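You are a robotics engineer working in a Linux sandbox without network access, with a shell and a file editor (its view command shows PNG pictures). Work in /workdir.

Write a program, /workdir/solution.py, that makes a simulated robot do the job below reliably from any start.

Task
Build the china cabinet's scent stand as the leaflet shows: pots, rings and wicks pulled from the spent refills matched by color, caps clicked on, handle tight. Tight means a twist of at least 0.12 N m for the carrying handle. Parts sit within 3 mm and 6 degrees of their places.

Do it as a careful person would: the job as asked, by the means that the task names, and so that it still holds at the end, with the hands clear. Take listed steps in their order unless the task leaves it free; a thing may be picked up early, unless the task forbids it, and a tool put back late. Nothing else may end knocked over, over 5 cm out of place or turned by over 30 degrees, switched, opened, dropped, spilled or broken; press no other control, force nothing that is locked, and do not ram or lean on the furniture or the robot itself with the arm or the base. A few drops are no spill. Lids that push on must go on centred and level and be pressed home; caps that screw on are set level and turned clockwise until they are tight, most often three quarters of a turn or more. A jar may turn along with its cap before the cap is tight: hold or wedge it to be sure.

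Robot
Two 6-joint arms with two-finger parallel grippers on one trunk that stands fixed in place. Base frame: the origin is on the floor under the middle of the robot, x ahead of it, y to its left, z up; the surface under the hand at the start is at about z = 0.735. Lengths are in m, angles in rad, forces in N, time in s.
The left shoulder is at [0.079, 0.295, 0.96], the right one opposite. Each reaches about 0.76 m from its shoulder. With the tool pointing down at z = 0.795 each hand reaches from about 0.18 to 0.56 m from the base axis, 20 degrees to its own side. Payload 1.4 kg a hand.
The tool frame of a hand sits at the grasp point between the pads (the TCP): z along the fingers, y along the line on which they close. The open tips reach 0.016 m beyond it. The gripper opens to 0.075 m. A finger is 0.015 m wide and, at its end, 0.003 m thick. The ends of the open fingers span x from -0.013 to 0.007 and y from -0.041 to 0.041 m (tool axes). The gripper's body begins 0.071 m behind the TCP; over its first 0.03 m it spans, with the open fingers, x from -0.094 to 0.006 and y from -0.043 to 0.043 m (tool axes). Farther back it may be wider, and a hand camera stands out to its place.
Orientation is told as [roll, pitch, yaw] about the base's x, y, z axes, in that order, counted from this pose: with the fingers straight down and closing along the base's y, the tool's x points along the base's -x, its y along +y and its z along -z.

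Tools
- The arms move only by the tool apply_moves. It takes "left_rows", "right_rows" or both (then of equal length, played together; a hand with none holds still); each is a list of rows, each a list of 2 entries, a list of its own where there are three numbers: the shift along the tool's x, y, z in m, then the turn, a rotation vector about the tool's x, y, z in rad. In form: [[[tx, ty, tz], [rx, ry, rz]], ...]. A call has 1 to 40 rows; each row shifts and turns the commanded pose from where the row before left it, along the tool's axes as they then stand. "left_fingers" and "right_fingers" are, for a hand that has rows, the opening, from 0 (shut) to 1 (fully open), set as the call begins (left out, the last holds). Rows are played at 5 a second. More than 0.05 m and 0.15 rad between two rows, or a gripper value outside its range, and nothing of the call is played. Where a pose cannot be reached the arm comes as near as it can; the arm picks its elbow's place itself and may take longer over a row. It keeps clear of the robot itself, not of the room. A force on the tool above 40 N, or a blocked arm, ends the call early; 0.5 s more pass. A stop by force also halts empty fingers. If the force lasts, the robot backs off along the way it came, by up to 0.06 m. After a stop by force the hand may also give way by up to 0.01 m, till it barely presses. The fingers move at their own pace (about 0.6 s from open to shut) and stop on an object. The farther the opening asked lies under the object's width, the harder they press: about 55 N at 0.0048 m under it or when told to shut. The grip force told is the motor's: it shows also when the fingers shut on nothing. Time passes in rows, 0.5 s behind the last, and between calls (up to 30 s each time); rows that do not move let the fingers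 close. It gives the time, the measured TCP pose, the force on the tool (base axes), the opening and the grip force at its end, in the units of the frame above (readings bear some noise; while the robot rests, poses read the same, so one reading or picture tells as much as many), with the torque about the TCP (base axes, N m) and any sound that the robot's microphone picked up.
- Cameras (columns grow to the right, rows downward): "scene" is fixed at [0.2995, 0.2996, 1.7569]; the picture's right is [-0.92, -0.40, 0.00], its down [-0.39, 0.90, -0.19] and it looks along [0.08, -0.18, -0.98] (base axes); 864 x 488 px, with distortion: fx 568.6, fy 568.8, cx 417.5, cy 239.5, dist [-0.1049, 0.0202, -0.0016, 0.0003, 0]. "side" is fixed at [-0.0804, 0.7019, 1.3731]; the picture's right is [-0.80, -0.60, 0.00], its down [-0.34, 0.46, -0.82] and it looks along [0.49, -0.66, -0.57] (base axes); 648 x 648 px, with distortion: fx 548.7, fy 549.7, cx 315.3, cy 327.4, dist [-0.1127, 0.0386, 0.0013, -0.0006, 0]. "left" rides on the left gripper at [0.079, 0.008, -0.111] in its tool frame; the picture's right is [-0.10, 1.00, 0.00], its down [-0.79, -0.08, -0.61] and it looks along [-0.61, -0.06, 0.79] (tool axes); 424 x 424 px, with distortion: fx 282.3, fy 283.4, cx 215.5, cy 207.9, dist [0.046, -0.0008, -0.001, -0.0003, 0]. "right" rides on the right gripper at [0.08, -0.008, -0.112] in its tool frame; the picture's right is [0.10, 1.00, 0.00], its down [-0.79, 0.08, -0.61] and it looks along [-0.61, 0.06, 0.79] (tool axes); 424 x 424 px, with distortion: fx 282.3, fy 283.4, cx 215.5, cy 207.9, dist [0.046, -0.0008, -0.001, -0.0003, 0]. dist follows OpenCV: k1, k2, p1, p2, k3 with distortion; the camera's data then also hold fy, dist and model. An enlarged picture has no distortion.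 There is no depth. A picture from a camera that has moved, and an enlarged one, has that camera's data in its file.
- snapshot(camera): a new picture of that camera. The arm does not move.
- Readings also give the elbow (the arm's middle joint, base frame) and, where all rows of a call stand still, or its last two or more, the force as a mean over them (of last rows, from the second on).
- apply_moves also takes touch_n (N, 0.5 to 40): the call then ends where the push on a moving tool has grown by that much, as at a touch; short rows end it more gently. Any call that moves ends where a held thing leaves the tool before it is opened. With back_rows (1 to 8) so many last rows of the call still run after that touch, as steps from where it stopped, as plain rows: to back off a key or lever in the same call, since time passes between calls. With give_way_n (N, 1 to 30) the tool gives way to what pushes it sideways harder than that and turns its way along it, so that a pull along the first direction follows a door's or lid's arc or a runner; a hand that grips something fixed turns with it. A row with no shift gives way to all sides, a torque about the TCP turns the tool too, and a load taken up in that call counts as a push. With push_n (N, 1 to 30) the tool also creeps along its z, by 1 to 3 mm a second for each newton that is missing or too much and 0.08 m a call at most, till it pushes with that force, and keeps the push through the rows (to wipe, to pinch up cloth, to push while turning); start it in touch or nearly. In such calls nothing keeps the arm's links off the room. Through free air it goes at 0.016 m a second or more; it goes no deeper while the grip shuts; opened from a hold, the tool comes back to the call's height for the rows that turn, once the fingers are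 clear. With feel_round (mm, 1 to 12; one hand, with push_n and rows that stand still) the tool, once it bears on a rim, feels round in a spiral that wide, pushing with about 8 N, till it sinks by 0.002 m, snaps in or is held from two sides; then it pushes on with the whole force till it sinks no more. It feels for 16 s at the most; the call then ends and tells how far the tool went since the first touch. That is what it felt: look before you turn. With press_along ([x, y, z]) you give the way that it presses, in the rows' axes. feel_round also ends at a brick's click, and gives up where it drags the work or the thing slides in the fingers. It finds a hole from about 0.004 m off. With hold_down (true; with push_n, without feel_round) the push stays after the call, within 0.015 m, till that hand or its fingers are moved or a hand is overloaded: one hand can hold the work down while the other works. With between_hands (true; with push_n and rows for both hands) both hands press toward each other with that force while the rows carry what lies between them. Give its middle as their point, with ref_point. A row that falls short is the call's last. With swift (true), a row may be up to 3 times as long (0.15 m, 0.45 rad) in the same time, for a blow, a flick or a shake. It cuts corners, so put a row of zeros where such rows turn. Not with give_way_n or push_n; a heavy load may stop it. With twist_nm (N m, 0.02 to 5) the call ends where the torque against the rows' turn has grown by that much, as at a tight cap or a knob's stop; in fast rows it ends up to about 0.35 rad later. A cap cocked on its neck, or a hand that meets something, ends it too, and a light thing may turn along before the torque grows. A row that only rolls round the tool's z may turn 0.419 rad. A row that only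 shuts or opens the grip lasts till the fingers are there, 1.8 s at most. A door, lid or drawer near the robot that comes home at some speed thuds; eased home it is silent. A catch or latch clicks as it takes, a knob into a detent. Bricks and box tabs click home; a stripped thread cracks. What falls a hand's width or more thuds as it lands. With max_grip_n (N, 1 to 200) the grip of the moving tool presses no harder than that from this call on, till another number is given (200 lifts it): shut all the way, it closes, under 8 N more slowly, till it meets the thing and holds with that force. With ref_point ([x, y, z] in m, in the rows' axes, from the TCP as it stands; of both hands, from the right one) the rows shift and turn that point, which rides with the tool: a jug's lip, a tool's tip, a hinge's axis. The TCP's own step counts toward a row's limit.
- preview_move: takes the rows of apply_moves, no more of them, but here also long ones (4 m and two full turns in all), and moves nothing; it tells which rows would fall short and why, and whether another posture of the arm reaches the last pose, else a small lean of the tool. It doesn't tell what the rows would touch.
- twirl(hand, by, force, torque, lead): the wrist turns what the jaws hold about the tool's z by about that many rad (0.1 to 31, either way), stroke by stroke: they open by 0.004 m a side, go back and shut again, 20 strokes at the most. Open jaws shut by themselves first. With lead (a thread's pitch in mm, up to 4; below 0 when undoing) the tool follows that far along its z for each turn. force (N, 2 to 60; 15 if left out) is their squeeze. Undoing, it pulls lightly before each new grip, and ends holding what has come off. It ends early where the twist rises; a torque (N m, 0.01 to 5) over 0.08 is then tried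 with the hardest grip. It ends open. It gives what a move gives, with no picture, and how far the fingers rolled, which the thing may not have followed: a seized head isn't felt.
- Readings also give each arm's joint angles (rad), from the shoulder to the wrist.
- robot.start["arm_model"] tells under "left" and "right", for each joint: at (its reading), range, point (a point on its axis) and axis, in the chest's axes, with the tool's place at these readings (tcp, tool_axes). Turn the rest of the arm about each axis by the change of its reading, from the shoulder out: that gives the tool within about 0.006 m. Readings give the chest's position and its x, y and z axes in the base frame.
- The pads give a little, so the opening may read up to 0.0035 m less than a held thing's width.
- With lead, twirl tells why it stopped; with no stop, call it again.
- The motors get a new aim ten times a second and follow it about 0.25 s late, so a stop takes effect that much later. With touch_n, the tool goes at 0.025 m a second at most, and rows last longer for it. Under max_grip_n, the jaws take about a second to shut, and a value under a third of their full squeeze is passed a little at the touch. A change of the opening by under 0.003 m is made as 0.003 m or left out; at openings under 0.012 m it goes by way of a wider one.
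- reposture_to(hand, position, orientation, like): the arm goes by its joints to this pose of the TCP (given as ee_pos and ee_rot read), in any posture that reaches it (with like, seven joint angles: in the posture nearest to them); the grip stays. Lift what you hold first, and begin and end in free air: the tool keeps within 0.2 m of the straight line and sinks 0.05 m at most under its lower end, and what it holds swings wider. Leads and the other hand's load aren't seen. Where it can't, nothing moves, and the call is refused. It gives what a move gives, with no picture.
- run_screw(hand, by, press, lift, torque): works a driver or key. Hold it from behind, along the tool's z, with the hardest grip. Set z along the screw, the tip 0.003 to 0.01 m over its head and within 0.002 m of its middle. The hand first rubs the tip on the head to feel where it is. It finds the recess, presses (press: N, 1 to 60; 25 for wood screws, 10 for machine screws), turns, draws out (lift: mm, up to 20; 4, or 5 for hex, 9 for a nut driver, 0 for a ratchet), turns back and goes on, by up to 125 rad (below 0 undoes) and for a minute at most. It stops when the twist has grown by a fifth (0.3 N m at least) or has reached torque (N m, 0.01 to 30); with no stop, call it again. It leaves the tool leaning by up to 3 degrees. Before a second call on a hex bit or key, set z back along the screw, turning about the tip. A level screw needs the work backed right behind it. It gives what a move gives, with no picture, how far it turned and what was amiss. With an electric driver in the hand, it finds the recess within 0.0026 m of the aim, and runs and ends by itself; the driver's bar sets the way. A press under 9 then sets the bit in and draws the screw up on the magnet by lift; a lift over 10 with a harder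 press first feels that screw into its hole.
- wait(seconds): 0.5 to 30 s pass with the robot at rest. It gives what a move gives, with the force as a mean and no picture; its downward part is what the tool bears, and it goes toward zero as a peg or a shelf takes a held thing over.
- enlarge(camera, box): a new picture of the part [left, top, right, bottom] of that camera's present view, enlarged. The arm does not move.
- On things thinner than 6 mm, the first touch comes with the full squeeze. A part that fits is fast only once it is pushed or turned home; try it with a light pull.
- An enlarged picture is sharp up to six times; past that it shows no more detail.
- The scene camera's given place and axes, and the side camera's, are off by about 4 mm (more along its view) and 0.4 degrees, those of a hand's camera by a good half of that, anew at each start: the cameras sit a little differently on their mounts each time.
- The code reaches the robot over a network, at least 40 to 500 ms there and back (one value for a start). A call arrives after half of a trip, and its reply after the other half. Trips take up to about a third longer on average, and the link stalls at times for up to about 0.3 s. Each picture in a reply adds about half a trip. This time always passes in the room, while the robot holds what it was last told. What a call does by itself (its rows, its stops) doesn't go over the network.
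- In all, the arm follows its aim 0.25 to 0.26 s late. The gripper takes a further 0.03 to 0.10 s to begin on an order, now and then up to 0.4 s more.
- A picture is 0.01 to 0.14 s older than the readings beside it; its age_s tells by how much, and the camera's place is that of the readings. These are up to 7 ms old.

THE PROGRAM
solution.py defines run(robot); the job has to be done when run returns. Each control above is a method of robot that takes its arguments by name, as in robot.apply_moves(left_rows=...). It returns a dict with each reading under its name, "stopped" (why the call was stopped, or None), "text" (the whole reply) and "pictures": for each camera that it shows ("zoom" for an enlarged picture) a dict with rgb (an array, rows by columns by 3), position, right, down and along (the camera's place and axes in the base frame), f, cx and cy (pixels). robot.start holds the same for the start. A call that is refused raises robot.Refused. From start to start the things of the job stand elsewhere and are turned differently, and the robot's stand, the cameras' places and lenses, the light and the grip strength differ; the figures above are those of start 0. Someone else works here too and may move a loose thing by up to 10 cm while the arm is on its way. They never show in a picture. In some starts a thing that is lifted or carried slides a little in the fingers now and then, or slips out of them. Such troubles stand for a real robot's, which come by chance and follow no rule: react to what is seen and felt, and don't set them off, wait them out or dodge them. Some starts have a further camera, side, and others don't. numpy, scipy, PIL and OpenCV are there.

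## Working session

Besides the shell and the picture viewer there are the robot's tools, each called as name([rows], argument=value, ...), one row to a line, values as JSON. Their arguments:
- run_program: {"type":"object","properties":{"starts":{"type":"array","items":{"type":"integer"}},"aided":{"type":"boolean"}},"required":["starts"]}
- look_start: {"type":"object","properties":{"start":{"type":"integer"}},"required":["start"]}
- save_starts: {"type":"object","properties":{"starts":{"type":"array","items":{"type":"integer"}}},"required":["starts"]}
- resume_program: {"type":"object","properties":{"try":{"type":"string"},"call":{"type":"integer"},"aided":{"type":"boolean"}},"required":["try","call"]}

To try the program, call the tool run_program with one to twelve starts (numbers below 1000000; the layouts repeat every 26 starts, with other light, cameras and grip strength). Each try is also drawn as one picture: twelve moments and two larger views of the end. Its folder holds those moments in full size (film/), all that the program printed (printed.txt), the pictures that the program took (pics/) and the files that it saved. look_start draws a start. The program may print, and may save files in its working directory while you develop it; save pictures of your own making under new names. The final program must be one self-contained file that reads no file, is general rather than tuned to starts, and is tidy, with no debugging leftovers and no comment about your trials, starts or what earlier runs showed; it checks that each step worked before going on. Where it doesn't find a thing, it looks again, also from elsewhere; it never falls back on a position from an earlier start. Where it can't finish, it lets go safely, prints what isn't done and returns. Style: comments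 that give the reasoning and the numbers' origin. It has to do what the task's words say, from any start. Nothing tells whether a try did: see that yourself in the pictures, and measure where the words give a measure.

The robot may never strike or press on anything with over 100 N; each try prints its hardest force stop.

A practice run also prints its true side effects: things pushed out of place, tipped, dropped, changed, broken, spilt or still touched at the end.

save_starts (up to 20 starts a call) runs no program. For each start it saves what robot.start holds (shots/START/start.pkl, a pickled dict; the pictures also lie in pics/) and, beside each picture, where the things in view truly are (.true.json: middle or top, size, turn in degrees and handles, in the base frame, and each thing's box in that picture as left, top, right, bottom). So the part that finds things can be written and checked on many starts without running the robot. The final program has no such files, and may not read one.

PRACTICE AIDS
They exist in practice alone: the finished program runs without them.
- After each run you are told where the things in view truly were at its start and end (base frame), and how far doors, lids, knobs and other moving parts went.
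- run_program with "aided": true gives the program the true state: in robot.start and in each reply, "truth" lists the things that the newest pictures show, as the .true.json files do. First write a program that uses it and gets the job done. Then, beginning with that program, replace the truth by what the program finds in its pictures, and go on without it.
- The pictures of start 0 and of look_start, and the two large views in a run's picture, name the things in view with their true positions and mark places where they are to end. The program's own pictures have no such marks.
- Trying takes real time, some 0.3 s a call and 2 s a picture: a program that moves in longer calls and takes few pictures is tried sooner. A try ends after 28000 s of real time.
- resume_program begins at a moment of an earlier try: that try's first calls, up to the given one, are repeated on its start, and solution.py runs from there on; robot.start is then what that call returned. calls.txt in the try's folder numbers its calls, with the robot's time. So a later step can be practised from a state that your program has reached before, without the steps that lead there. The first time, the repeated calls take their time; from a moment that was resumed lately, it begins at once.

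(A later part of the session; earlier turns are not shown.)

```bash
cd /workdir && cat runs/031_start123/notes.txt | cut -c1-220 | head -220
```

```text
[   7 t    7 r   57 c  17] survey loose 13 built 0 missing []
[  19 t   47 r   91 c  17] cal left 6 err deg [ 0.6 -0.5 -0.1 -0.6  1.3  0.8] shift [ 1.2 -1.7  1.8]
[  32 t   77 r  120 c  18] cal right 6 err deg [ 0.6 -0.8 -0.3  0.3  2.3  2.8] shift [ 2.  -0.9 -1.8]
[  32 t   77 r  120 c  18] plan yellow pot left cost 0.0 at [ 0.366  -0.0348  0.7732] rest None
[  36 t   89 r  130 c  19]   close left yellow pot  score 0.83 share 0.84/223 moved [ 1.6 -0.6  3.1] [-0.3 -0.1  0. ] est-true [ 1.7 -3.4  3.3] tilt 0.3/0 yaw 105/-173.0
[  39 t   94 r  136 c  19] clasp left yellow pot lean 20 w 0.042
[  42 t   99 r  146 c  19]   stand left moved [ 0.  -0.1  0.7]
[  43 t   99 r  148 c  20]   close left yellow pot held score 0.87 share 0.84/198 moved [-1.   0.5  0.5] [-0.   0.4  0. ] est-true [ 1.4 -1.8  0.9] tilt 0.6/1 yaw -6/-148.0
[  45 t  102 r  152 c  20]   stand left moved [ 1.2  2.4 -1.1]
[  51 t  110 r  161 c  20] above left yellow pot lean 20 miss [-0.  -0.4 11. ]
[  55 t  114 r  169 c  20] lowered yellow pot height 0.1 miss [ 0.5 -0.5]
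[  58 t  116 r  173 c  20]   stand left moved [-1.1 -1.3  0.3]
[  59 t  116 r  174 c  20]   close left yellow pot  score 0.87 share 0.73/223 moved [ 0.1 -0.2  0.4] [-0.3  0.   0. ] est-true [ 1.4 -0.6  0.5] tilt 0.3/0 yaw 88/-148.0
[  59 t  116 r  174 c  20] left yellow pot off seat [ 0.1 -0.4  0.4]
[  65 t  122 r  185 c  22] check stand share 0.82/487 [ 0.2 -0.1] -0.1
[  65 t  122 r  190 c  27] survey loose 12 built 1 missing []
[  65 t  122 r  190 c  27] plan purple pot left cost 0.0 at [0.367  0.2539 0.7732] rest None
[  68 t  137 r  200 c  27]   close left purple pot  score 0.80 share 0.84/221 moved [0.9 0.1 0.3] [ 0.1 -0.   0. ] est-true [ 0.9 -1.   0.5] tilt 0.1/0 yaw -102/-48.0
[  71 t  142 r  206 c  28] clasp left purple pot lean 20 w 0.0418
[  74 t  148 r  217 c  28]   stand left moved [-0.4  0.9 -0.3]
[  75 t  148 r  219 c  28]   close left purple pot held score 0.88 share 0.82/193 moved [ 0.3 -0.1  0.8] [ 0.3 -0.2 -0. ] est-true [ 1.5 -1.1  0.3] tilt 0.1/1 yaw -33/-60.0
[  77 t  151 r  222 c  29]   stand left moved [ 0.3  0.  -0.2]
[  81 t  155 r  229 c  29] above left purple pot lean 20 miss [ 0.5 -0.1 12.6]
[  85 t  160 r  235 c  29] lowered purple pot height 1.3 miss [0.7 0.2]
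[  88 t  163 r  240 c  29]   stand left moved [-0.2  0.2 -0.6]
[  89 t  163 r  242 c  29]   close left purple pot  score 0.83 share 0.72/223 moved [ 0.3 -0.2  0.8] [-0.4 -0.   0. ] est-true [ 1.5 -0.6  1. ] tilt 0.4/0 yaw 92/-60.0
[  89 t  163 r  242 c  29] left purple pot off seat [ 0.3 -0.5  0.8]
[  95 t  169 r  253 c  30] check stand share 0.74/639 [ 0.3 -0.3] -0.2
[  95 t  169 r  259 c  36] survey loose 11 built 2 missing []
[  95 t  169 r  259 c  36] plan red pot left cost 0.0 at [ 0.4714 -0.0669  0.7732] rest None
[  98 t  185 r  269 c  36]   close left red pot  score 0.81 share 0.84/222 moved [1.9 1.  2.3] [-0.6 -0.   0. ] est-true [ 2.3 -2.9  2.5] tilt 0.6/0 yaw 94/5.0
[ 103 t  192 r  274 c  36] clasp left red pot lean 20 w 0.0416
[ 106 t  197 r  282 c  37]   stand left moved [-0.5 -1.  -0.7]
[ 107 t  197 r  285 c  37]   close left red pot held score 0.87 share 0.79/197 moved [-0.2  0.2 -0.4] [-0.2  0.2 -0. ] est-true [ 1.5 -1.3 -0.5] tilt 0.9/1 yaw -9/28.0
[ 109 t  200 r  289 c  38]   stand left moved [-0.3  0.1 -0.8]
[ 112 t  204 r  293 c  38] above left red pot lean 20 miss [-0.4 -0.  11.3]
[ 116 t  208 r  299 c  38] lowered red pot height -0.6 miss [-0.1 -0.2]
[ 119 t  211 r  305 c  38]   stand left moved [1.3 0.6 0.2]
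[ 120 t  211 r  307 c  38]   close left red pot  score 0.86 share 0.74/223 moved [0.1 0.2 0. ] [-0.2  0.   0. ] est-true [ 1.4 -2.2  0.2] tilt 0.2/0 yaw 87/28.0
[ 120 t  211 r  307 c  38] left red pot off seat [0.1 0.1 0. ]
[ 126 t  217 r  320 c  40] check stand share 0.67/775 [ 0.2 -0.2] -0.2
[ 126 t  217 r  327 c  45] survey loose 10 built 3 missing []
[ 126 t  217 r  327 c  46] plan green pot left cost 0.0 at [0.5476 0.2173 0.7732] rest None
[ 129 t  232 r  338 c  46]   close left green pot  score 0.81 share 0.81/222 moved [-0.7 -0.2 -0.9] [ 0.  -0.1  0. ] est-true [ 0.8  0.2 -0.7] tilt 0.1/0 yaw -149/106.0
[ 133 t  239 r  344 c  46] clasp left green pot lean 20 w 0.042
[ 136 t  244 r  354 c  46]   stand left moved [ 0.3  1.  -0.3]
[ 137 t  244 r  358 c  47]   close left green pot held score 0.86 share 0.85/192 moved [ 0.2 -0.1  0.6] [ 0.  -0.2 -0. ] est-true [ 2.2 -2.5 -0.4] tilt 0.7/1 yaw -79/83.0
[ 139 t  247 r  363 c  47]   stand left moved [-0.3 -0.6 -0.3]
[ 143 t  252 r  370 c  47] above left green pot lean 20 miss [-0.3 -0.2 11.4]
[ 147 t  256 r  376 c  47] lowered green pot height 0.4 miss [1.4 0.1]
[ 150 t  258 r  381 c  48]   stand left moved [-0.4 -1.2 -0.8]
[ 151 t  258 r  383 c  48]   close left green pot  score 0.84 share 0.73/223 moved [ 0.9 -0.5 -0.4] [ 0.  -0.1  0. ] est-true [ 2.2 -1.9 -0.3] tilt 0.1/0 yaw -177/82.0
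[ 151 t  258 r  383 c  48] left green pot off seat [ 0.9 -0.5 -0.4]
[ 157 t  265 r  394 c  49] check stand share 0.64/930 [ 0.2 -0.1] -0.2
[ 157 t  265 r  400 c  55] survey loose 9 built 4 missing []
[ 157 t  265 r  400 c  55] plan yellow refill left cost 0.0 at [0.417  0.332  0.7855] rest None
[ 160 t  278 r  409 c  55]   close left yellow refill  score 0.91 share 0.72/142 moved [-4.   0.4  0.2] [ 0.4 -1.8  0. ] est-true [-2.1  0.4  0.2] tilt 1.8/0 yaw -167/-99.0
[ 163 t  283 r  413 c  55] clasp left yellow refill lean 20 w 0.0053
[ 165 t  285 r  417 c  56]   close left yellow refill held score 0.94 share 0.72/114 moved [-1.   0.2 -0.6] [-0.2 -0.7  0. ] est-true [-1.2  1.5 -0.5] tilt 1.8/1 yaw 174/-99.0
[ 167 t  290 r  427 c  56]   close left yellow refill held score 0.95 share 0.63/114 moved [-0.1  0.1 -0. ] [ 0.5 -0.2  0.1] est-true [ 1.3 -2.2  1.1] tilt 13.7/11 yaw 106/-174.0
[ 170 t  298 r  440 c  57]   close right yellow refill  score 0.92 share 0.80/80 moved [-0.9 -0.7 -1.2] [-0.1 -0.1  0. ] est-true [ 0.4 -2.8 -0.1] tilt 13.9/11 yaw 106/-174.0
[ 174 t  304 r  448 c  57] clasp right yellow refill lean 76 w 0.0397
[ 175 t  308 r  455 c  57] pull ['heard: pop'] w 0.0053
[ 178 t  318 r  474 c  57]   stand left moved [-0.2 -2.4  0.8]
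[ 179 t  318 r  476 c  58]   close left yellow wick held score 0.95 share 0.96/69 moved [ 1.1 -0.4 -0.5] [ 0.2  1.1 -0. ] est-true [0.5 0.6 1. ] tilt 1.1/2 yaw 11/-126.0
[ 181 t  321 r  481 c  58]   stand left moved [-1.   0.3 -0.6]
[ 183 t  324 r  485 c  58] above left yellow wick lean 19 miss [-0.2  0.  57.4]
[ 187 t  328 r  495 c  58] lowered yellow wick height 41.3 miss [-0.1  0.6]
[ 193 t  335 r  517 c  58]   stand left moved [ 1.2  1.1 -0.4]
[ 194 t  335 r  519 c  58]   close left yellow wick  score 0.91 share 0.86/42 moved [-0.3  0.8  0. ] [-0.2 -0.2 -0. ] est-true [ 0.  -0.7  0. ] tilt 0.3/0 yaw 134/-140.0
[ 194 t  335 r  519 c  58] left yellow wick off seat [-0.2  0.6  0. ]
[ 198 t  347 r  537 c  59]   close right yellow empty refill held score 0.86 share 0.65/48 moved [-1.2  4.1  1.8] [-1.5 -0.  -0.1] est-true [-0.  1.  3.] tilt 15.5/12 yaw 102/-175.0
[ 200 t  349 r  541 c  59]   close left yellow empty refill  score 0.91 share 0.62/91 moved [ 2.1 -1.3 -0.8] [ 0.6  0.3 -0. ] est-true [ 2.  -0.3  2.2] tilt 14.9/12 yaw 101/-175.0
[ 205 t  356 r  552 c  59] clasp left yellow empty refill lean 32 w 0.0194
[ 210 t  369 r  573 c  60]   close left yellow empty refill held score 0.83 share 0.63/95 moved [ 1.5  0.1 -1. ] [ 0.4 -0.6  0. ] est-true [-0.2  1.  -0.4] tilt 0.6/3 yaw -144/-102.0
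[ 214 t  377 r  583 c  60] down left yellow empty refill [0.4176 0.3336 0.743 ]
[ 220 t  380 r  591 c  62] check stand share 0.63/924 [ 0.2 -0.1] -0.3
[ 220 t  380 r  597 c  67] survey loose 9 built 5 missing []
[ 220 t  380 r  597 c  67] plan purple refill left cost 0.0 at [ 0.4159 -0.1407  0.7855] rest None
[ 223 t  396 r  609 c  68]   close left purple refill  score 0.87 share 0.69/145 moved [ 2.2 -1.7  2.7] [-1.5 -1.3  0. ] est-true [ 3.1 -4.3  2.7] tilt 2.0/0 yaw 129/-93.0
[ 229 t  404 r  616 c  68] clasp left purple refill lean 27 w 0.0059
[ 231 t  406 r  620 c  68]   close left purple refill held score 0.91 share 0.69/113 moved [-1.2  1.3  2. ] [-0.3 -0.9  0. ] est-true [ 3.2 -1.7  3.8] tilt 2.2/1 yaw 147/-93.0
[ 233 t  410 r  628 c  69]   close left purple refill held score 0.95 share 0.70/114 moved [0.2 1.4 0.9] [-0.7  0.4 -0.2] est-true [ 3.3 -0.5  2.4] tilt 15.2/12 yaw 88/-135.0
[ 235 t  417 r  639 c  69]   close right purple refill  score 0.88 share 0.59/88 moved [-4.1 -3.9 -3.7] [ 0.7 -1.5  0.4] est-true [-0.8 -4.4 -2.3] tilt 14.5/12 yaw 94/-134.0
[ 239 t  423 r  647 c  69] clasp right purple refill lean 75 w 0.0057
Setback: the fingers shut to 5.7 mm on the purple refill.
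[ 253 t  443 r  683 c  71] check stand share 0.63/927 [ 0.3 -0.1] -0.3
[ 253 t  443 r  694 c  77] survey loose 8 built 5 missing []
[ 254 t  443 r  703 c  77]   close left purple refill held score 0.41 share 0.20/114 moved [-0.4 -0.   0.2] [-0.   1.5  0. ] est-true [-4.8 -0.6 -3.1] tilt 14.1/13 yaw -171/-19.0
[ 256 t  459 r  712 c  78]   close left purple refill held score 0.54 share 0.24/116 moved [ 0.2 -0.3 -0.1] [ 2.4  1.3 -0.4] est-true [ 0.1 -0.5 -1.9] tilt 12.4/11 yaw 83/-116.0
[ 259 t  467 r  724 c  78]   close right purple refill  score 0.36 share 0.34/80 moved [ 1.   1.7 -1.4] [ 0.  -2.9  0.8] est-true [ 1.5  0.2 -3.1] tilt 15.0/11 yaw 101/-116.0
[ 262 t  472 r  729 c  78] clasp right purple refill lean 75 w 0.0055
Setback: the fingers shut to 5.5 mm on the purple refill.
[ 276 t  491 r  763 c  80] check stand share 0.62/925 [ 0.3 -0.1] -0.3
[ 276 t  491 r  772 c  85] survey loose 8 built 5 missing []
[ 278 t  508 r  793 c  86]   close left purple refill held score 0.43 share 0.09/110 moved [ 0.6 -1.1 -0.4] [-0.8 -0.4 -0. ] est-true [ 2.9 -2.4  1.2] tilt 1.0/3 yaw 109/-88.0
[ 282 t  515 r  802 c  86] down left purple refill [ 0.3943 -0.1436  0.743 ]
[ 288 t  520 r  815 c  88] check stand share 0.64/923 [ 0.3 -0.1] -0.3
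[ 293 t  520 r  835 c  95] survey loose 8 built 5 missing ['cap']
[ 293 t  520 r  835 c  96] plan purple refill left cost 1.0 at [0.7199 0.199  0.7775] rest None
[ 296 t  541 r  843 c  96]   close left purple refill  score 0.50 share 0.34/127 moved [-6.  -9.1 -7.9] [-1.9  0.4  0. ] est-true [190.   50.  -34.9] tilt 1.9/0 yaw 77/-140.0
[ 296 t  541 r  843 c  96] replan green refill False
[ 296 t  541 r  843 c  96] plan purple refill right cost 0.3 at [ 0.4918 -0.2357  0.7855] rest None
[ 300 t  552 r  853 c  97]   close right purple refill  score 0.89 share 0.75/148 moved [-3.1  0.2 -0.7] [-0.2 -2.6 -0. ] est-true [-1.4 -2.5 -0.7] tilt 2.6/0 yaw 175/-81.0
[ 300 t  552 r  853 c  97] replan green refill False
[ 300 t  552 r  853 c  97] plan purple refill left cost 1.0 at [0.714  0.1899 0.7696] rest None
[ 303 t  561 r  862 c  97]   close left purple refill  score 0.47 share 0.40/136 moved [ 6.1 10.4 -0.6] [ 0.9 -0.7  0. ] est-true [196.   60.3 -35.6] tilt 1.0/0 yaw 104/-140.0
[ 303 t  561 r  862 c  97] replan green refill False
[ 303 t  561 r  862 c  98] plan purple refill right cost 0.3 at [ 0.4887 -0.2355  0.7848] rest None
[ 306 t  571 r  870 c  98]   close right purple refill  score 0.92 share 0.82/149 moved [-1.  -0.2  0.2] [ 1.2 -0.4  0.1] est-true [-2.5 -2.8 -0.5] tilt 3.2/0 yaw -163/-81.0
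[ 306 t  571 r  870 c  98] replan green refill False
[ 306 t  571 r  871 c  98] plan purple refill left cost 1.0 at [0.72   0.2003 0.7689] rest None
[ 309 t  581 r  880 c  99]   close left purple refill  score 0.54 share 0.39/139 moved [ -2.8 -11.9  -0.5] [-2.1  0.5 -0. ] est-true [193.2  48.5 -36.1] tilt 3.0/0 yaw 86/-140.0
[ 309 t  581 r  880 c  99] replan green refill False
[ 309 t  581 r  880 c  99] plan purple refill right cost 0.3 at [ 0.4877 -0.2357  0.785 ] rest None
[ 312 t  591 r  886 c  99]   close right purple refill  score 0.86 share 0.77/148 moved [0.4 0.6 0.8] [-2.3 -0.2 -0.1] est-true [-2.1 -2.1  0.3] tilt 3.5/0 yaw 157/-81.0
[ 312 t  591 r  886 c  99] replan green refill False
[ 312 t  591 r  886 c 100] plan purple refill left cost 1.0 at [0.7172 0.1884 0.7684] rest None
[ 315 t  601 r  892 c 100]   close left purple refill  score 0.48 share 0.38/132 moved [ 6.1  9.9 -1.4] [ 1.4 -0.7  0. ] est-true [199.2  58.3 -37.5] tilt 1.7/0 yaw 108/-140.0
[ 315 t  601 r  892 c 100] replan green refill False
[ 315 t  601 r  892 c 100] plan purple refill right cost 0.3 at [ 0.4881 -0.2351  0.7858] rest None
[ 318 t  612 r  898 c 101]   close right purple refill  score 0.83 share 0.76/150 moved [ 0.2 -0.1 -1.2] [3.2 1.  0.2] est-true [-1.9 -2.3 -0.9] tilt 2.9/0 yaw -142/-81.0
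[ 318 t  612 r  898 c 101] replan green refill False
[ 318 t  612 r  899 c 102] plan purple refill left cost 1.0 at [0.7233 0.1983 0.767 ] rest None
[ 321 t  623 r  905 c 102]   close left purple refill  score 0.56 share 0.35/137 moved [-3.6 -9.9  0.9] [-1.6  0.5 -0. ] est-true [195.6  48.5 -36.6] tilt 3.1/0 yaw 90/-140.0
[ 321 t  623 r  905 c 102] replan green refill False
[ 321 t  623 r  905 c 102] plan purple refill right cost 0.3 at [ 0.4882 -0.2352  0.7846] rest None
[ 324 t  633 r  911 c 103]   close right purple refill  score 0.81 share 0.75/148 moved [ 0.1 -0.9  1.5] [-4.   0.3 -0.2] est-true [-1.7 -3.   0.6] tilt 3.0/0 yaw 132/-81.0
[ 324 t  633 r  911 c 103] replan green refill False
[ 324 t  633 r  912 c 103] plan purple refill left cost 1.0 at [0.7196 0.1883 0.7679] rest None
[ 327 t  643 r  917 c 104]   close left purple refill  score 0.50 share 0.36/133 moved [ 8.8  7.8 -2.2] [ 0.6 -0.6  0. ] est-true [204.4  56.3 -38.8] tilt 2.7/0 yaw 103/-140.0
[ 327 t  643 r  917 c 104] replan green refill False
[ 327 t  643 r  917 c 104] plan purple refill right cost 0.3 at [ 0.4883 -0.2361  0.7861] rest None
[ 330 t  654 r  922 c 104]   close right purple refill  score 0.80 share 0.67/149 moved [ 0.2  2.  -2.5] [3.2 1.3 0.1] est-true [-1.5 -1.1 -1.9] tilt 1.2/0 yaw -124/-81.0
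[ 330 t  654 r  922 c 104] replan green refill False
Not done: purple wick, red wick, green wick, yellow cap, purple cap, red cap, green cap, handle
```

```bash
cd /workdir && cat src/g_job.py
```

```text
# -------------------------------------------------------------------- the job

# Heights of a part's foot: the wick's over the refill's and the pot's, the cap's on the pot's
# shoulder, and the handle's over the plate before it is turned.
WICK_IN_REFILL, WICK_IN_POT, CAP_ON_POT, HANDLE_ON_STUD = 0.005, 0.008, 0.0513, 0.007
SIDE_GRIP = Pose(UP * 0.018, hand_down(np.pi, np.pi / 2))  # the helping hand on a refill's body
BODY_WIDTH = 0.0414
ORDER = ("yellow", "purple", "red", "green")  # the far rings first, so that no hand reaches over a part
TIGHT, HANDLE_OPENING = 0.12, 0.046
THREAD = 4  # turns of 1 mm each, as the stud shows them
# The lean that suits each part's seat best, and the most it may have. At 10 degrees the push on
# a cap passes through the wrist's soft joint instead of bending it. Beyond 33 the handle's
# foot is out of the hand camera's view.
SEAT_LEANS = {POT: (17, 52), REFILL: (23, 52), WICK: (23, 52), BOTTLE: (20, 52), CAP: (10, 33), HANDLE: (20, 33)}


class Job:
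    def __init__(self, robot):
        self.arms = Arm(robot, "left"), Arm(robot, "right")
        self.arms[0].other, self.arms[1].other = self.arms[::-1]
        self.robot, self.room = robot, Room()
        self.eyes = Eyes(robot, self.room, self.arms)
        self.stale = True  # whether things may have moved since the last survey
        self.trying = None  # the tool's pose for the grasp or the seat that is under way
        self.seat = None  # where the part goes that is being put on the stand
        note('job', self)

    # ---- getting about

    def travel(self, arm, target, opening=None):
        goal = arm.joints_for(target) if isinstance(target, Pose) else target
        if goal is None:
            raise Trouble(f"out of the {arm.name} arm's reach")
        if opening is not None and abs(opening - arm.width) > 0.004:
            arm.grip(opening)
        way = Space(self.room, arm).route(arm.q, goal, arm.width, arm.load)
        if way is None:
            raise Trouble(f"no clear way for the {arm.name} arm")
        arm.follow(way, 0.75 if arm.thing else 1)

    def park(self, arm):
        """Out of the way; what the hand holds stays as upright as it is."""
        if not arm.parked:
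            pitch = np.clip(arm.q[1:4].sum() - arm.rest[1:3].sum(), Q_LOW[3], Q_HIGH[3])
            self.travel(arm, np.r_[arm.rest[:3], pitch, arm.q[4:]] if arm.thing else arm.rest)

    def viewpoint(self, arm, target, yaw, lean, back, height):
        """Takes the open hand over a point, as near to it as the arm reaches."""
        self.park(arm.other)
        out = np.arctan2(*(target - arm.base)[[1, 0]])
        R = turn(heading(out + np.pi / 2) * -lean) @ hand_down(out + yaw)
        places = [Pose(target - heading(out) * (back + more) + UP * height, R) for more in np.arange(0, 0.4, 0.02)]
        self.travel(arm, next((p for p in places if arm.joints_for(p, 0.03) is not None), places[0]), FULL_OPENING)

    def calibrate(self, arm):
        """Six looks at the bare stand, with the wrist turned differently each time."""
        stand, views, found = self.room.stand, [], 0
        for yaw, lean, back in ((0, 0.15, 0.06), (0.9, 0, 0.09), (1.5, 0.1, 0.1), (0, 0.55, 0.12), (-0.9, 0, 0.09),
                                (-1.5, 0.1, 0.1)):
            self.viewpoint(arm, stand.p, yaw, lean, back, 0.17)
            views.append(arm.look())
            if len(views) in (1, 3):
                arm.find_fingers(views)
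            found += arm.locate(views[-1], stand_edges, stand, start=lambda v, p: ring_shift(v, stand, p)) is not None
        note('cal', arm, found, views)
        if found < 4:
            raise Trouble(f"the {arm.name} hand's camera does not find the stand")
        arm.grey = self.eyes.mat_grey(views[0])

    def survey(self):
        """Finds all loose things anew, with the arms out of the scene camera's view."""
        room = self.room
        for arm in self.arms:
            if room.leaflet:
                self.park(arm)
            elif not arm.parked:  # the hands start well above everything and go up and out from there
                arm.follow(np.linspace(arm.q, arm.rest, 30))
        top = self.eyes.overview()
        if room.leaflet:
            self.eyes.check_stand(top)
        else:
            self.eyes.find_fixtures(top)
        room.missing += [t for t in room.loose if not t.perched]
        room.loose = [t for t in room.loose if t.perched]
        self.eyes.find_parts(top)
        if room.missing:
            self.eyes.find_parts(self.eyes.overview(), on_stand=any(t.pose for t in room.missing))
        self.stale = False
        note('survey', self)

    def seek(self, solid, colour=None):
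        """The loose things of a kind; if the scene camera shows none, the hands go looking."""
        def found():
            return [t for t in self.room.loose if t.solid is solid and colour in (None, t.colour)]

        for arm, y in product(self.arms, (0.05, 0.3)):
            if not found() and not arm.thing:
                self.viewpoint(arm, self.room.mat([0, arm.side * y, 0]), 0, -0.3, 0.05, 0.25)
                self.eyes.find_parts(from_above(arm.look()))
        if not found():
            raise Trouble(f"the {Thing(solid, None, colour)} is nowhere to be seen")
        return found()

    # ---- taking and setting down

    def fetch(self, things, seat, errand, under=()):
        """Takes the handiest of these things, for its seat or for a move toward it."""
        best, most = np.array(SEAT_LEANS[things[0].solid]) * DEG
        leans = [(4 * (lean - best) ** 2, lean) for lean in LEANS if abs(lean) <= most]
        for thing in sorted(things, key=lambda t: min(norm(t.middle - arm.base) for arm in self.arms) - t.upright):
            move = Planner(self.room, self.arms, thing, under).first_move(seat, leans)
            if move:
                way, tool = move
                note('plan', self, thing, way, tool)
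                return self.pick(way.arm, thing, tool, errand if way.rest is None else partial(self.set_down, rest=way.rest))
        for thing in things:
            stroke = not thing.upright and Planner(self.room, self.arms, thing).raking()
            if stroke:
                return self.rake(thing, *stroke)
        raise Trouble(f"the {things[0]} is out of reach")

    def rake(self, thing, arm, tool, stroke):
        """Lays the fingers on a thing with a newton or two and draws it toward the robot."""
        expected, self.stale = thing.middle, True
        self.park(arm.other)
        self.travel(arm, tool + (UP * 0.025 + stroke), RAKE_OPENING)
        with suppress(Trouble):  # the fingers may hide too much of it
            self.eyes.inspect(arm, thing)
        tool = tool + flat(thing.middle - expected)
        note('rake', arm.name, thing, expected, thing.middle, tool.z)
        arm.go(tool + UP * 0.025, 0.01)
        arm.go(tool + UP * -0.008, 0.006)
        arm.shift(stroke, 0.006)
        arm.shift(UP * 0.035)

    def pick(self, arm, thing, tool, errand):
        """Takes a thing from the table, unless a close look calls for another plan."""
        expected, self.trying = copy.copy(thing), tool
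        perched, thing.perched = thing.perched, False
        width, opening = widths_for(thing.solid, thing.pose.inv() @ tool)
        self.park(arm.other)
        self.travel(arm, tool.back(STAND_OFF), opening)
        self.eyes.inspect(arm, thing)
        self.eyes.check_colour(thing)
        was, now = (pose(UP * GRIPS[thing.solid][0]) for pose in (expected.pose, thing.pose))
        turns = [EYE] if thing.upright else [swing(expected.pose.z * k, thing.pose.z * k) for k in (1, np.array([1, 1, 0]))]
        options = []
        for (cost, R), spin, less in product(enumerate(turns), span(8 * DEG, 4 * DEG), (0, 0.003)):
            option = tool.moved(np.r_[now - was, turn_of(turn(UP * spin) @ R)], was).back(less)
            tips = option(whole_hand(FINGER_CORNERS, [ZERO], opening))
            rise = max((self.room.ground(tips, 0.005) + 0.0025 - tips[:, 2]).max(), 0)
            options.append((0.3 * cost + 10 * abs(spin) + 500 * less + 100 * rise, option + UP * rise))
        _, tool = plan_pick(Space(self.room, arm, [thing]), options, opening)
        if tool is None or thing.colour != expected.colour:
            note('replan', thing, tool is None)
            self.room.shunned.append(self.trying)
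            return
        self.close_in(arm, tool)
        if thing.solid is WICK and not thing.upright:  # it is so thin that the tips have to bear on the ground
            arm.shift(UP * -0.010, 0.004)
        self.stale = True
        self.clasp(arm, thing, errand, GRIPS[thing.solid][1], width)
        self.room.loose.remove(thing)
        thing.away = True
        arm.shift(UP * (ENTRY[thing.solid][1] if perched else LIFT), 0.012)

    @staticmethod
    def close_in(arm, tool):
        arm.go(tool.back(0.025))
        arm.go(tool, 0.01)
        arm.settle(tool, 1.0 * MM, tries=3)

    def clasp(self, arm, thing, errand, least, most):
        held = arm.pose.inv() @ thing.pose
        arm.grip(0)
        note('clasp', self, arm, thing, held)
        if not least - 0.004 < arm.width < most + 0.004:
            raise Trouble(f"the fingers shut to {arm.width / MM:.1f} mm on the {thing}")
        if arm.width < least + 0.002:  # the pads have brought its axis midway between them
            at = held.inv().p[2] * UP
            R = swing(held.z, held.z * [1, 0, 1]) @ held.R
            held = Pose(held(at) * [1, 0, 1] - R @ at, R)
        arm.thing, arm.held, arm.errand, arm.setbacks = thing, held, errand, 0

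    def let_go(self, arm, more=0.013):
        arm.thing, self.stale = None, True
        arm.grip(arm.width + more)
        arm.shift(-STAND_OFF * arm.pose.z, 0.015)

    def set_down(self, arm, rest):
        """Carries the tool to `rest` and there sets the held thing on the ground."""
        thing = arm.thing
        self.park(arm.other)
        self.travel(arm, rest + UP * 0.03)
        if (rest @ arm.held).z[2] > 0.9:
            self.eyes.in_hand(arm)
            level = rest.moved(np.r_[ZERO, turn_of(swing((rest @ arm.held).z, UP))], rest.p)
            if plan_place(Space(self.room, arm), [(0, level + UP * 0.002)], *arm.load)[1]:
                rest = level
        skin = (rest @ arm.held)(thing.solid.skin)
        rest = rest + UP * (self.room.ground(skin) - skin[:, 2]).max()
        arm.go(rest + UP * 0.008, 0.01)
        arm.go(rest + UP * -0.003, 0.004)
        thing.pose = rest @ arm.held + flat(arm.pose.p - rest.p)
        self.room.loose.append(thing)
        self.let_go(arm)
        note('down', self, arm, thing)

    def put_aside(self, arm):
        """Sets the held thing down on any free spot: standing, or else the way it hangs."""
        thing, planner = arm.thing, Planner(self.room, self.arms, arm.thing)
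        hanging = Pose(R=(arm.pose @ arm.held).R)
        hanging = hanging + -(flat(hanging.z) * thing.solid.height / 2 + UP * hanging(thing.solid.skin)[:, 2].min())
        level = lying(thing.solid, ZERO, 0, thing.solid.height / 2)
        level = [level.spun(spin) for spin in SPINS if abs((level.spun(spin) @ arm.held.inv()).R[2, 1]) < 0.12]
        for poses in ([Pose()] * (thing.solid is not WICK), level, [hanging]):
            def there(spot):
                options = [option for pose in poses for option in round_axis(Pose(spot), pose @ arm.held.inv())]
                return plan_place(planner.spaces[arm], options, *arm.load)

            _, rest = cheapest(planner.spots(arm), there, 2)
            if rest:
                return self.set_down(arm, rest)
        raise Trouble(f"no room to set the {thing} down")

    # ---- putting a part on the stand

    def insert(self, arm, seat, under=(), spins=SPINS, slants=(0,)):
        """Lowers the held part on to its seat. Where it stops on the rim instead, it is lifted and
        tried a little nearer or farther, the direction that one camera judges worst."""
        entry, hover = ENTRY[arm.thing.solid]
        self.park(arm.other)
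        options = [(12 * abs(slant), tool.moved(np.r_[ZERO, slant * tool.R[:, 1]], seat(UP * 0.85 * entry)))
                   for _, tool in round_axis(seat, arm.held.inv(), spins) for slant in slants]
        _, tool = plan_place(Space(self.room, arm, under), options, *arm.load, hover)
        if tool is None:
            raise Trouble(f"held like this, the {arm.thing} can't be brought to its place")
        self.seat, self.trying, seat = seat, tool, tool @ arm.held
        self.travel(arm, tool + hover * seat.z)
        self.eyes.sight_stand(arm)
        for offset in np.array([0, 0, 2, -2, 4, -4]) * MM:
            if not self.eyes.in_hand(arm):
                raise Trouble(f"the {arm.thing} has shifted in the fingers")
            aim = seat + offset * unit(flat(tool.R[:, 0]))
            above = aim.back(-entry - 0.005) @ arm.held.inv()
            arm.go(above, 0.01)
            self.eyes.sight_stand(arm)
            arm.settle(above, point=arm.held.p)
            note('above', self, arm, aim)
            height = self.lower(arm, aim, entry - np.array([0, 4, 8, 13]) * MM)
            note('lowered', self, arm, aim, height)
            if height < entry - 4 * MM:
                return aim
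            arm.shift(UP * 0.02, 0.01)
        raise Trouble(f"the {arm.thing} does not go in")

    @staticmethod
    def lower(arm, seat, heights):
        """Lowers the held part's foot step by step down the seat's axis; tells how high it stays."""
        def foot():
            return seat.inv()(arm.pose(arm.held.p))

        level = foot()[2]
        for height in heights:
            arm.shift(seat.R @ (UP * (height - level) - 0.5 * flat(foot())), 0.006)
            level = height
        return foot()[2]

    def leave(self, arm, seat):
        arm.thing.pose = seat
        self.room.built.append(arm.thing)
        self.let_go(arm)

    def check_seated(self, arm, thing):
        """Looks from outside whether a part that was let go sits home."""
        seat = thing.pose
        self.eyes.sight_stand(arm)
        self.room.built.remove(thing)
        self.room.loose.append(thing)
        thing.perched = True
        self.eyes.inspect(arm, thing, 3 * DEG)
        note('left', self, arm, thing, seat)
        if norm((thing.middle - seat(UP * thing.solid.height / 2)) * [1, 1, 0.8]) > 0.004:
            raise Trouble(f"the {thing} does not sit home")
        thing.pose, thing.perched = seat, False
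        self.room.loose.remove(thing)
        self.room.built.append(thing)

    def seat_pot(self, arm):
        pot, seat = arm.thing, self.room.ring(arm.thing.colour)
        self.insert(arm, seat)
        self.leave(arm, seat)
        self.check_seated(arm, pot)

    def insert_wick(self, arm):
        wick, pot = arm.thing, self.room.placed(POT, arm.thing.colour)
        seat = pot.pose + UP * WICK_IN_POT
        # The mouth leaves it 4 mm each way, so at need it goes in on a slant and drops the rest of the way.
< truncated lines 301-307 >
        under = [self.room.placed(solid, colour) for solid in (POT, WICK)]
        seat, arm.heard = under[0].pose + UP * CAP_ON_POT, ""
        self.insert(arm, seat, under)
        if not self.press(arm):
            raise Trouble("the cap does not click")
        arm.thing.colour = colour
        self.leave(arm, seat)

    def press(self, arm):
        """Presses the held cap down, harder each time, until it is heard to snap on."""
        rest = arm.aim
        for force in np.arange(8, 37, 4.0):
            if "snap" in arm.heard:
                break
            try:
                arm.play(arm.line(arm.straining(rest, -UP * force, arm.held.p), 0.008))
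            except Trouble:  # the arm gives no more
                break
            finally:
                note('press', self, arm, force, arm.reply["text"])
        arm.play(arm.line(rest, 0.012))
        return "snap" in arm.heard

    # ---- the wicks: one hand lifts the refill by its wick, the other holds the bottle against the pull

    def plan_meeting(self, arm, held):
        """Where the helper holds the bottle's body, level from the far side, while the other
        hand has it from above. Leaning the bottle a little spares both wrists."""
        spaces, options = {a: Space(self.room, a, other=False) for a in self.arms}, []
        facing = held.inv().R[:, 1]
        for x, y, z, yaw, tilt in product((0.3, 0.35, 0.4), (-0.08, 0, 0.08), (0.88, 0.91, 0.94), (75, 90, 105), (0, 15, 30)):
            bottle = Pose([x, y, z], turn(UP * -arm.side * yaw * DEG) @ turn([0, -tilt * DEG, 0]))
            mine = bottle.spun(np.pi / 2 - np.arctan2(facing[1], facing[0])) @ held.inv()
            theirs = bottle @ SIDE_GRIP
            stations = [(arm, mine, 0.04, (REFILL, held)), (arm, mine + 0.085 * bottle.z, 0.04, None),
                        (arm.other, theirs, 0.065, None), (arm.other, theirs.back(STAND_OFF), 0.065, None)]
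            postures = [a.joints_for(tool, 0.05) for a, tool, _, _ in stations]
            if all(q is not None for q in postures):
                options.append((sum(map(awkwardness, postures)) / 2 + (tilt * DEG) ** 2, (postures, stations)))

        def surcharge(item):
            gap = min(spaces[s[0]].gap(q, *s[1:]) for q, s in zip(*item))
            return narrowness(gap - 0.015), (item[1][0][1], item[1][2][1])

        _, meeting = cheapest(options, surcharge)
        if meeting is None:
            raise Trouble("the hands have no room to meet")
        return meeting

    def pull_wick(self, arm):
        refill, helper = arm.thing, arm.other
        self.park(helper)
        self.eyes.in_hand(arm)
        mine, theirs = self.plan_meeting(arm, arm.held)
        side_grip = (mine @ arm.held).inv() @ theirs
        self.travel(arm, mine)
        self.eyes.in_hand(arm)
        refill.pose = expected = arm.pose @ arm.held
        self.travel(helper, (expected @ side_grip).back(STAND_OFF), 0.068)
        self.eyes.inspect(helper, refill, 2 * DEG)
        refill.pose = expected + (refill.pose(side_grip.p) - expected(side_grip.p))
        self.close_in(helper, refill.pose @ side_grip)
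        errand = partial(self.take_back, meeting=helper.q, grip=arm.held.inv())
        self.clasp(helper, refill, errand, BODY_WIDTH, BODY_WIDTH)
        start, arm.heard = arm.pose.p, ""
        try:
            arm.shift(0.085 * refill.pose.z, 0.006)
        finally:
            note('pull', self, arm, arm.reply["text"])
            if "pop" in arm.heard or not (arm.lost or helper.lost or norm(arm.pose.p - start) < 0.06):
                refill.solid = BOTTLE
                arm.thing, arm.errand = Thing(WICK, refill.pose, refill.colour), self.insert_wick
                arm.held = arm.held @ Pose(UP * WICK_IN_REFILL)

    def take_back(self, helper, meeting, grip):
        """The helper's level hold can't set the bottle down, so the other hand takes it by its top."""
        bottle, arm = helper.thing, helper.other
        grip, width = Pose(UP * GRIPS[bottle.solid][0], grip.R), GRIPS[bottle.solid][1]
        there = helper.true_at(meeting) @ helper.held @ grip
        self.travel(arm, there.back(STAND_OFF) + UP * 0.02, widths_for(bottle.solid, grip)[1])
        self.travel(helper, meeting)
        self.eyes.in_hand(helper)
        bottle.pose = expected = helper.pose @ helper.held
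        arm.go((expected @ grip).back(STAND_OFF))
        self.eyes.inspect(arm, bottle, 4 * DEG)
        self.close_in(arm, bottle.pose @ grip)
        self.clasp(arm, bottle, self.put_back if bottle.solid is BOTTLE else self.pull_wick, width, width)
        self.let_go(helper, 0.025)

    def put_back(self, arm):
        """Stands a refill where and how it stood, or as nearly so as there is room for."""
        self.park(arm.other)
        options = [(min(20 * spin ** 2, 20) + 100 * norm(shift), (arm.thing.home + shift).spun(spin) @ arm.held.inv())
                   for spin in span(np.pi, 8 * DEG) for shift in [ZERO, *(0.025 * spokes(6))]]
        _, rest = plan_place(Space(self.room, arm), options, *arm.load)
        if rest is None:
            return self.put_aside(arm)
        refill = arm.thing
        self.set_down(arm, rest)
        refill.away = False

    # ---- the handle

    def plan_stroke(self, arm, held, seat):
        """The longest clockwise turn that the arm can give the handle, as spins from first to last."""
        space, spins = Space(self.room, arm, [self.room.placed(HANDLE)], other=False), np.arange(360, -360, -6) * DEG
        tools = [seat.spun(spin) @ held.inv() for spin in spins[:60]]
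        postures = [arm.joints_for(tool, 0.08) for tool in tools]
        free = [q is not None and space.gap(q, tool, HANDLE_OPENING) > 0.004 for q, tool in zip(postures, tools)] * 2
        runs = [(next((n for n in range(36) if not free[i + n]), 36), i) for i in range(60)]
        length, first = max(runs)
        return spins[first:first + length]

    def start_handle(self, arm):
        """Sets the handle on the stud. From then on it is never lifted: the stand would come along."""
        seat = self.room.stand + UP * HANDLE_ON_STUD
        spins = self.plan_stroke(arm, arm.held, seat)
        if len(spins) < 8:
            raise Trouble("no room to turn the handle")
        self.insert(arm, seat, spins=spins[:4])
        arm.thing.pose = seat
        self.room.built.append(arm.thing)
        arm.thing = None
        self.screw(arm, arm.held.inv(), spins)

    def resume_handle(self):
        """Takes hold of the handle where it stands on the stud."""
        seat = self.room.placed(HANDLE).pose
        grips = [grip_pose(HANDLE, lean) for lean in LEANS[1:7]]
        spins, arm, grip = max(((self.plan_stroke(arm, grip.inv(), seat), arm, grip) for arm in self.arms for grip in grips),
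                               key=lambda plan: min(len(plan[0]), 25) + 5 * plan[2].z[2] ** 2)
        if len(spins) < 8:
            raise Trouble("no room to turn the handle")
        tool = seat.spun(spins[len(spins) // 2]) @ grip
        self.park(arm.other)
        self.travel(arm, tool.back(STAND_OFF), HANDLE_OPENING)
        self.eyes.sight_stand(arm)
        self.close_in(arm, tool)
        arm.grip(0)
        if arm.width < 0.002:  # it has fallen off
            handle, self.room.turns = self.room.placed(HANDLE), 0.0
            self.room.built.remove(handle)
            self.room.missing.append(handle)
        self.regrip_handle(arm)
        self.screw(arm, grip, spins)

    @staticmethod
    def regrip_handle(arm):
        arm.grip(0)
        if abs(arm.width - GRIPS[HANDLE][1]) > 0.004:
            raise Trouble("the fingers miss the handle")

    def screw(self, arm, grip, spins):
        """Turns the handle stroke by stroke, until it twice stops a twist well over the one asked for."""
        room, seat, stops = self.room, self.room.placed(HANDLE).pose, 0

        def spin_now():
            R = seat.R.T @ (arm.pose @ grip.inv()).R
            return spins.mean() + (np.arctan2(R[1, 0], R[0, 0]) - spins.mean() + np.pi) % (2 * np.pi) - np.pi

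        def reading(spin):
            q = arm.joints_for(seat.spun(spin) @ grip, -0.1)
            if q is None:
                raise Trouble("the handle is out of reach")
            return forward(arm.base, q)[0]

        def aims(last, step, rise):
            first = spin_now()
            return [reading(spin) + offset + UP * (rise - min(room.turns, THREAD) * MM)
                    for spin in np.linspace(first, last, int(abs(first - last) / step) + 2)[1:]]

        offset = arm.aim.p - reading(spin_now()).p  # with the few newtons down that keep the thread engaged
        last_turn = room.turns + 7
        while room.turns < last_turn:
            first = spin_now()
            try:
                # Slowly toward the end, as the arm runs on for a quarter of a second after a stop.
                arm.play(aims(spins[-1], 0.125 if room.turns < THREAD - 1 else 0.06, 0), twist_nm=TIGHT * (1.6 + 0.4 * stops))
                stops = 0
            except Trouble as stop:
                if "torque" not in str(stop):
                    raise
                stops = 1 if first - spin_now() > 0.6 else stops + 1
            room.turns += (first - spin_now()) / (2 * np.pi)
            note('stroke', self, arm, room.turns * 2 * np.pi, stops)
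            if stops == 2 and room.turns < THREAD - 1:
                raise Trouble("the handle jams")
            if stops == 2:
                room.tight = True
                return self.let_go(arm)
            arm.grip(HANDLE_OPENING)
            arm.play(aims(spins[0], 0.135, 0.004))
            self.regrip_handle(arm)
        raise Trouble("the handle does not come tight")

    # ---- the order of work

    def undone(self):
        """The steps that are still open, in the leaflet's order, and last the bottles that have fallen or strayed."""
        room = self.room
        steps = [(solid, colour) for solid in (POT, WICK, CAP) for colour in ORDER]
        strays = [(BOTTLE, t.colour) for t in room.loose + room.missing if t.solid is BOTTLE and (t.away or not t.upright)]
        return [step for step in steps if not room.placed(*step)] + [(HANDLE, None)] * (not room.tight) + strays

    def busy(self):
        """The arms that hold something; a wick goes first, as its hand has to take the bottle back."""
        return sorted((arm for arm in self.arms if arm.thing), key=lambda arm: arm.thing.solid is not WICK)

    def advance(self):
        """Does the next piece of work; False when there is none."""
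        room = self.room
        for arm in self.busy():
            arm.errand(arm)
            return True
        if self.stale:
            self.survey()
        for arm in self.arms:
            if arm.grey is None:
                self.calibrate(arm)
        if not self.undone():
            return False
        solid, colour = self.undone()[0]
        pot, wick = room.placed(POT, colour), room.placed(WICK, colour)
        if solid is BOTTLE:
            self.fetch(self.seek(BOTTLE, colour), self.seek(BOTTLE, colour)[0].home, self.put_back)
        elif solid is POT:
            self.fetch(self.seek(POT, colour), room.ring(colour), self.seat_pot)
        elif solid is WICK and any(t.solid is WICK and t.colour == colour for t in room.loose + room.missing):
            self.fetch(self.seek(WICK, colour), pot.pose + UP * WICK_IN_POT, self.insert_wick, [pot])
        elif solid is WICK:
            self.fetch(self.seek(REFILL, colour), pot.pose, self.pull_wick, [pot])
        elif solid is CAP:
            self.fetch(self.seek(CAP), pot.pose + UP * CAP_ON_POT, self.cap_pot, [pot, wick])
        elif room.placed(HANDLE):
            self.resume_handle()
        else:
            self.fetch(self.seek(HANDLE), room.stand + UP * HANDLE_ON_STUD, self.start_handle)
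        return True

    def recover(self):
        """Gets the hands clear after a setback and looks what has moved. What is still held gets
        one more chance in that grip; then it is set down, to be taken anew."""
        self.stale = True
        self.room.shunned += [self.trying] if self.trying else []
        self.arms[0].call("wait", seconds=0.5)
        for arm in self.arms:
            thing, lost = arm.thing, arm.lost
            if lost or thing and thing is arm.other.thing and not arm.other.lost and arm.width > arm.other.width:
                arm.thing = None
            if lost and arm.other.thing is not thing:
                thing.pose = arm.pose @ arm.held
                thing.perched = thing.solid is not HANDLE and self.seat and norm(flat(thing.pose.p - self.seat.p)) < 0.006
                if thing.perched:  # it has fallen straight on to its seat, if it is anywhere on the stand
                    thing.pose = self.seat
                (self.room.loose if thing.perched else self.room.missing).append(thing)
        for arm in sorted(self.arms, key=lambda arm: arm.thing is not None):
            if not arm.parked:
                self.withdraw(arm)
        for arm in self.busy()[:1]:
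            arm.setbacks += 1
            if arm.setbacks > (3 if arm.thing.solid in (WICK, BOTTLE) else 1):  # these two are awkward to take anew
                arm.errand = self.put_back if arm.thing.solid is REFILL and arm.setbacks == 2 else self.put_aside
        self.survey()

    @staticmethod
    def withdraw(arm):
        """An empty hand opens and backs out; a full one goes straight up."""
        steps = [0.02 * UP] * 3
        if not arm.thing:
            arm.grip(min(arm.width + 0.015, FULL_OPENING) if arm.width > 0.002 else 0.04)
            steps = [-0.05 * arm.pose.z, 0.05 * UP]
        for step in steps:
            if arm.joints_for(arm.pose + step, 0.02) is not None:
                arm.shift(step)

    def give_up(self):
        """Sets down what the hands still hold and gets them clear."""
        for arm in self.arms:
            for errand in (self.put_back, self.put_aside):
                with suppress(Trouble):
                    if arm.thing and (arm.thing.solid in (REFILL, BOTTLE) or errand == self.put_aside):
                        errand(arm)
            with suppress(Trouble):
                self.park(arm)


def run(robot):
    job, fewest, tries = Job(robot), np.inf, 0
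    while tries < 20:  # a step takes two to eight pieces of work if all goes well
        tries += 1
        try:
            if not job.advance():
                print("The scent stand is built.")
                return
        except Trouble as trouble:
            print(f"Setback: {trouble}.")
            tries += 1
            try:
                job.recover()
            except Trouble as trouble:
                print(f"Setback: {trouble}.")
        if len(job.undone()) < fewest:
            fewest, tries, job.room.shunned = len(job.undone()), 0, []
    job.give_up()
    print("Not done:", ", ".join(str(Thing(solid, None, colour)) for solid, colour in job.undone()))
```

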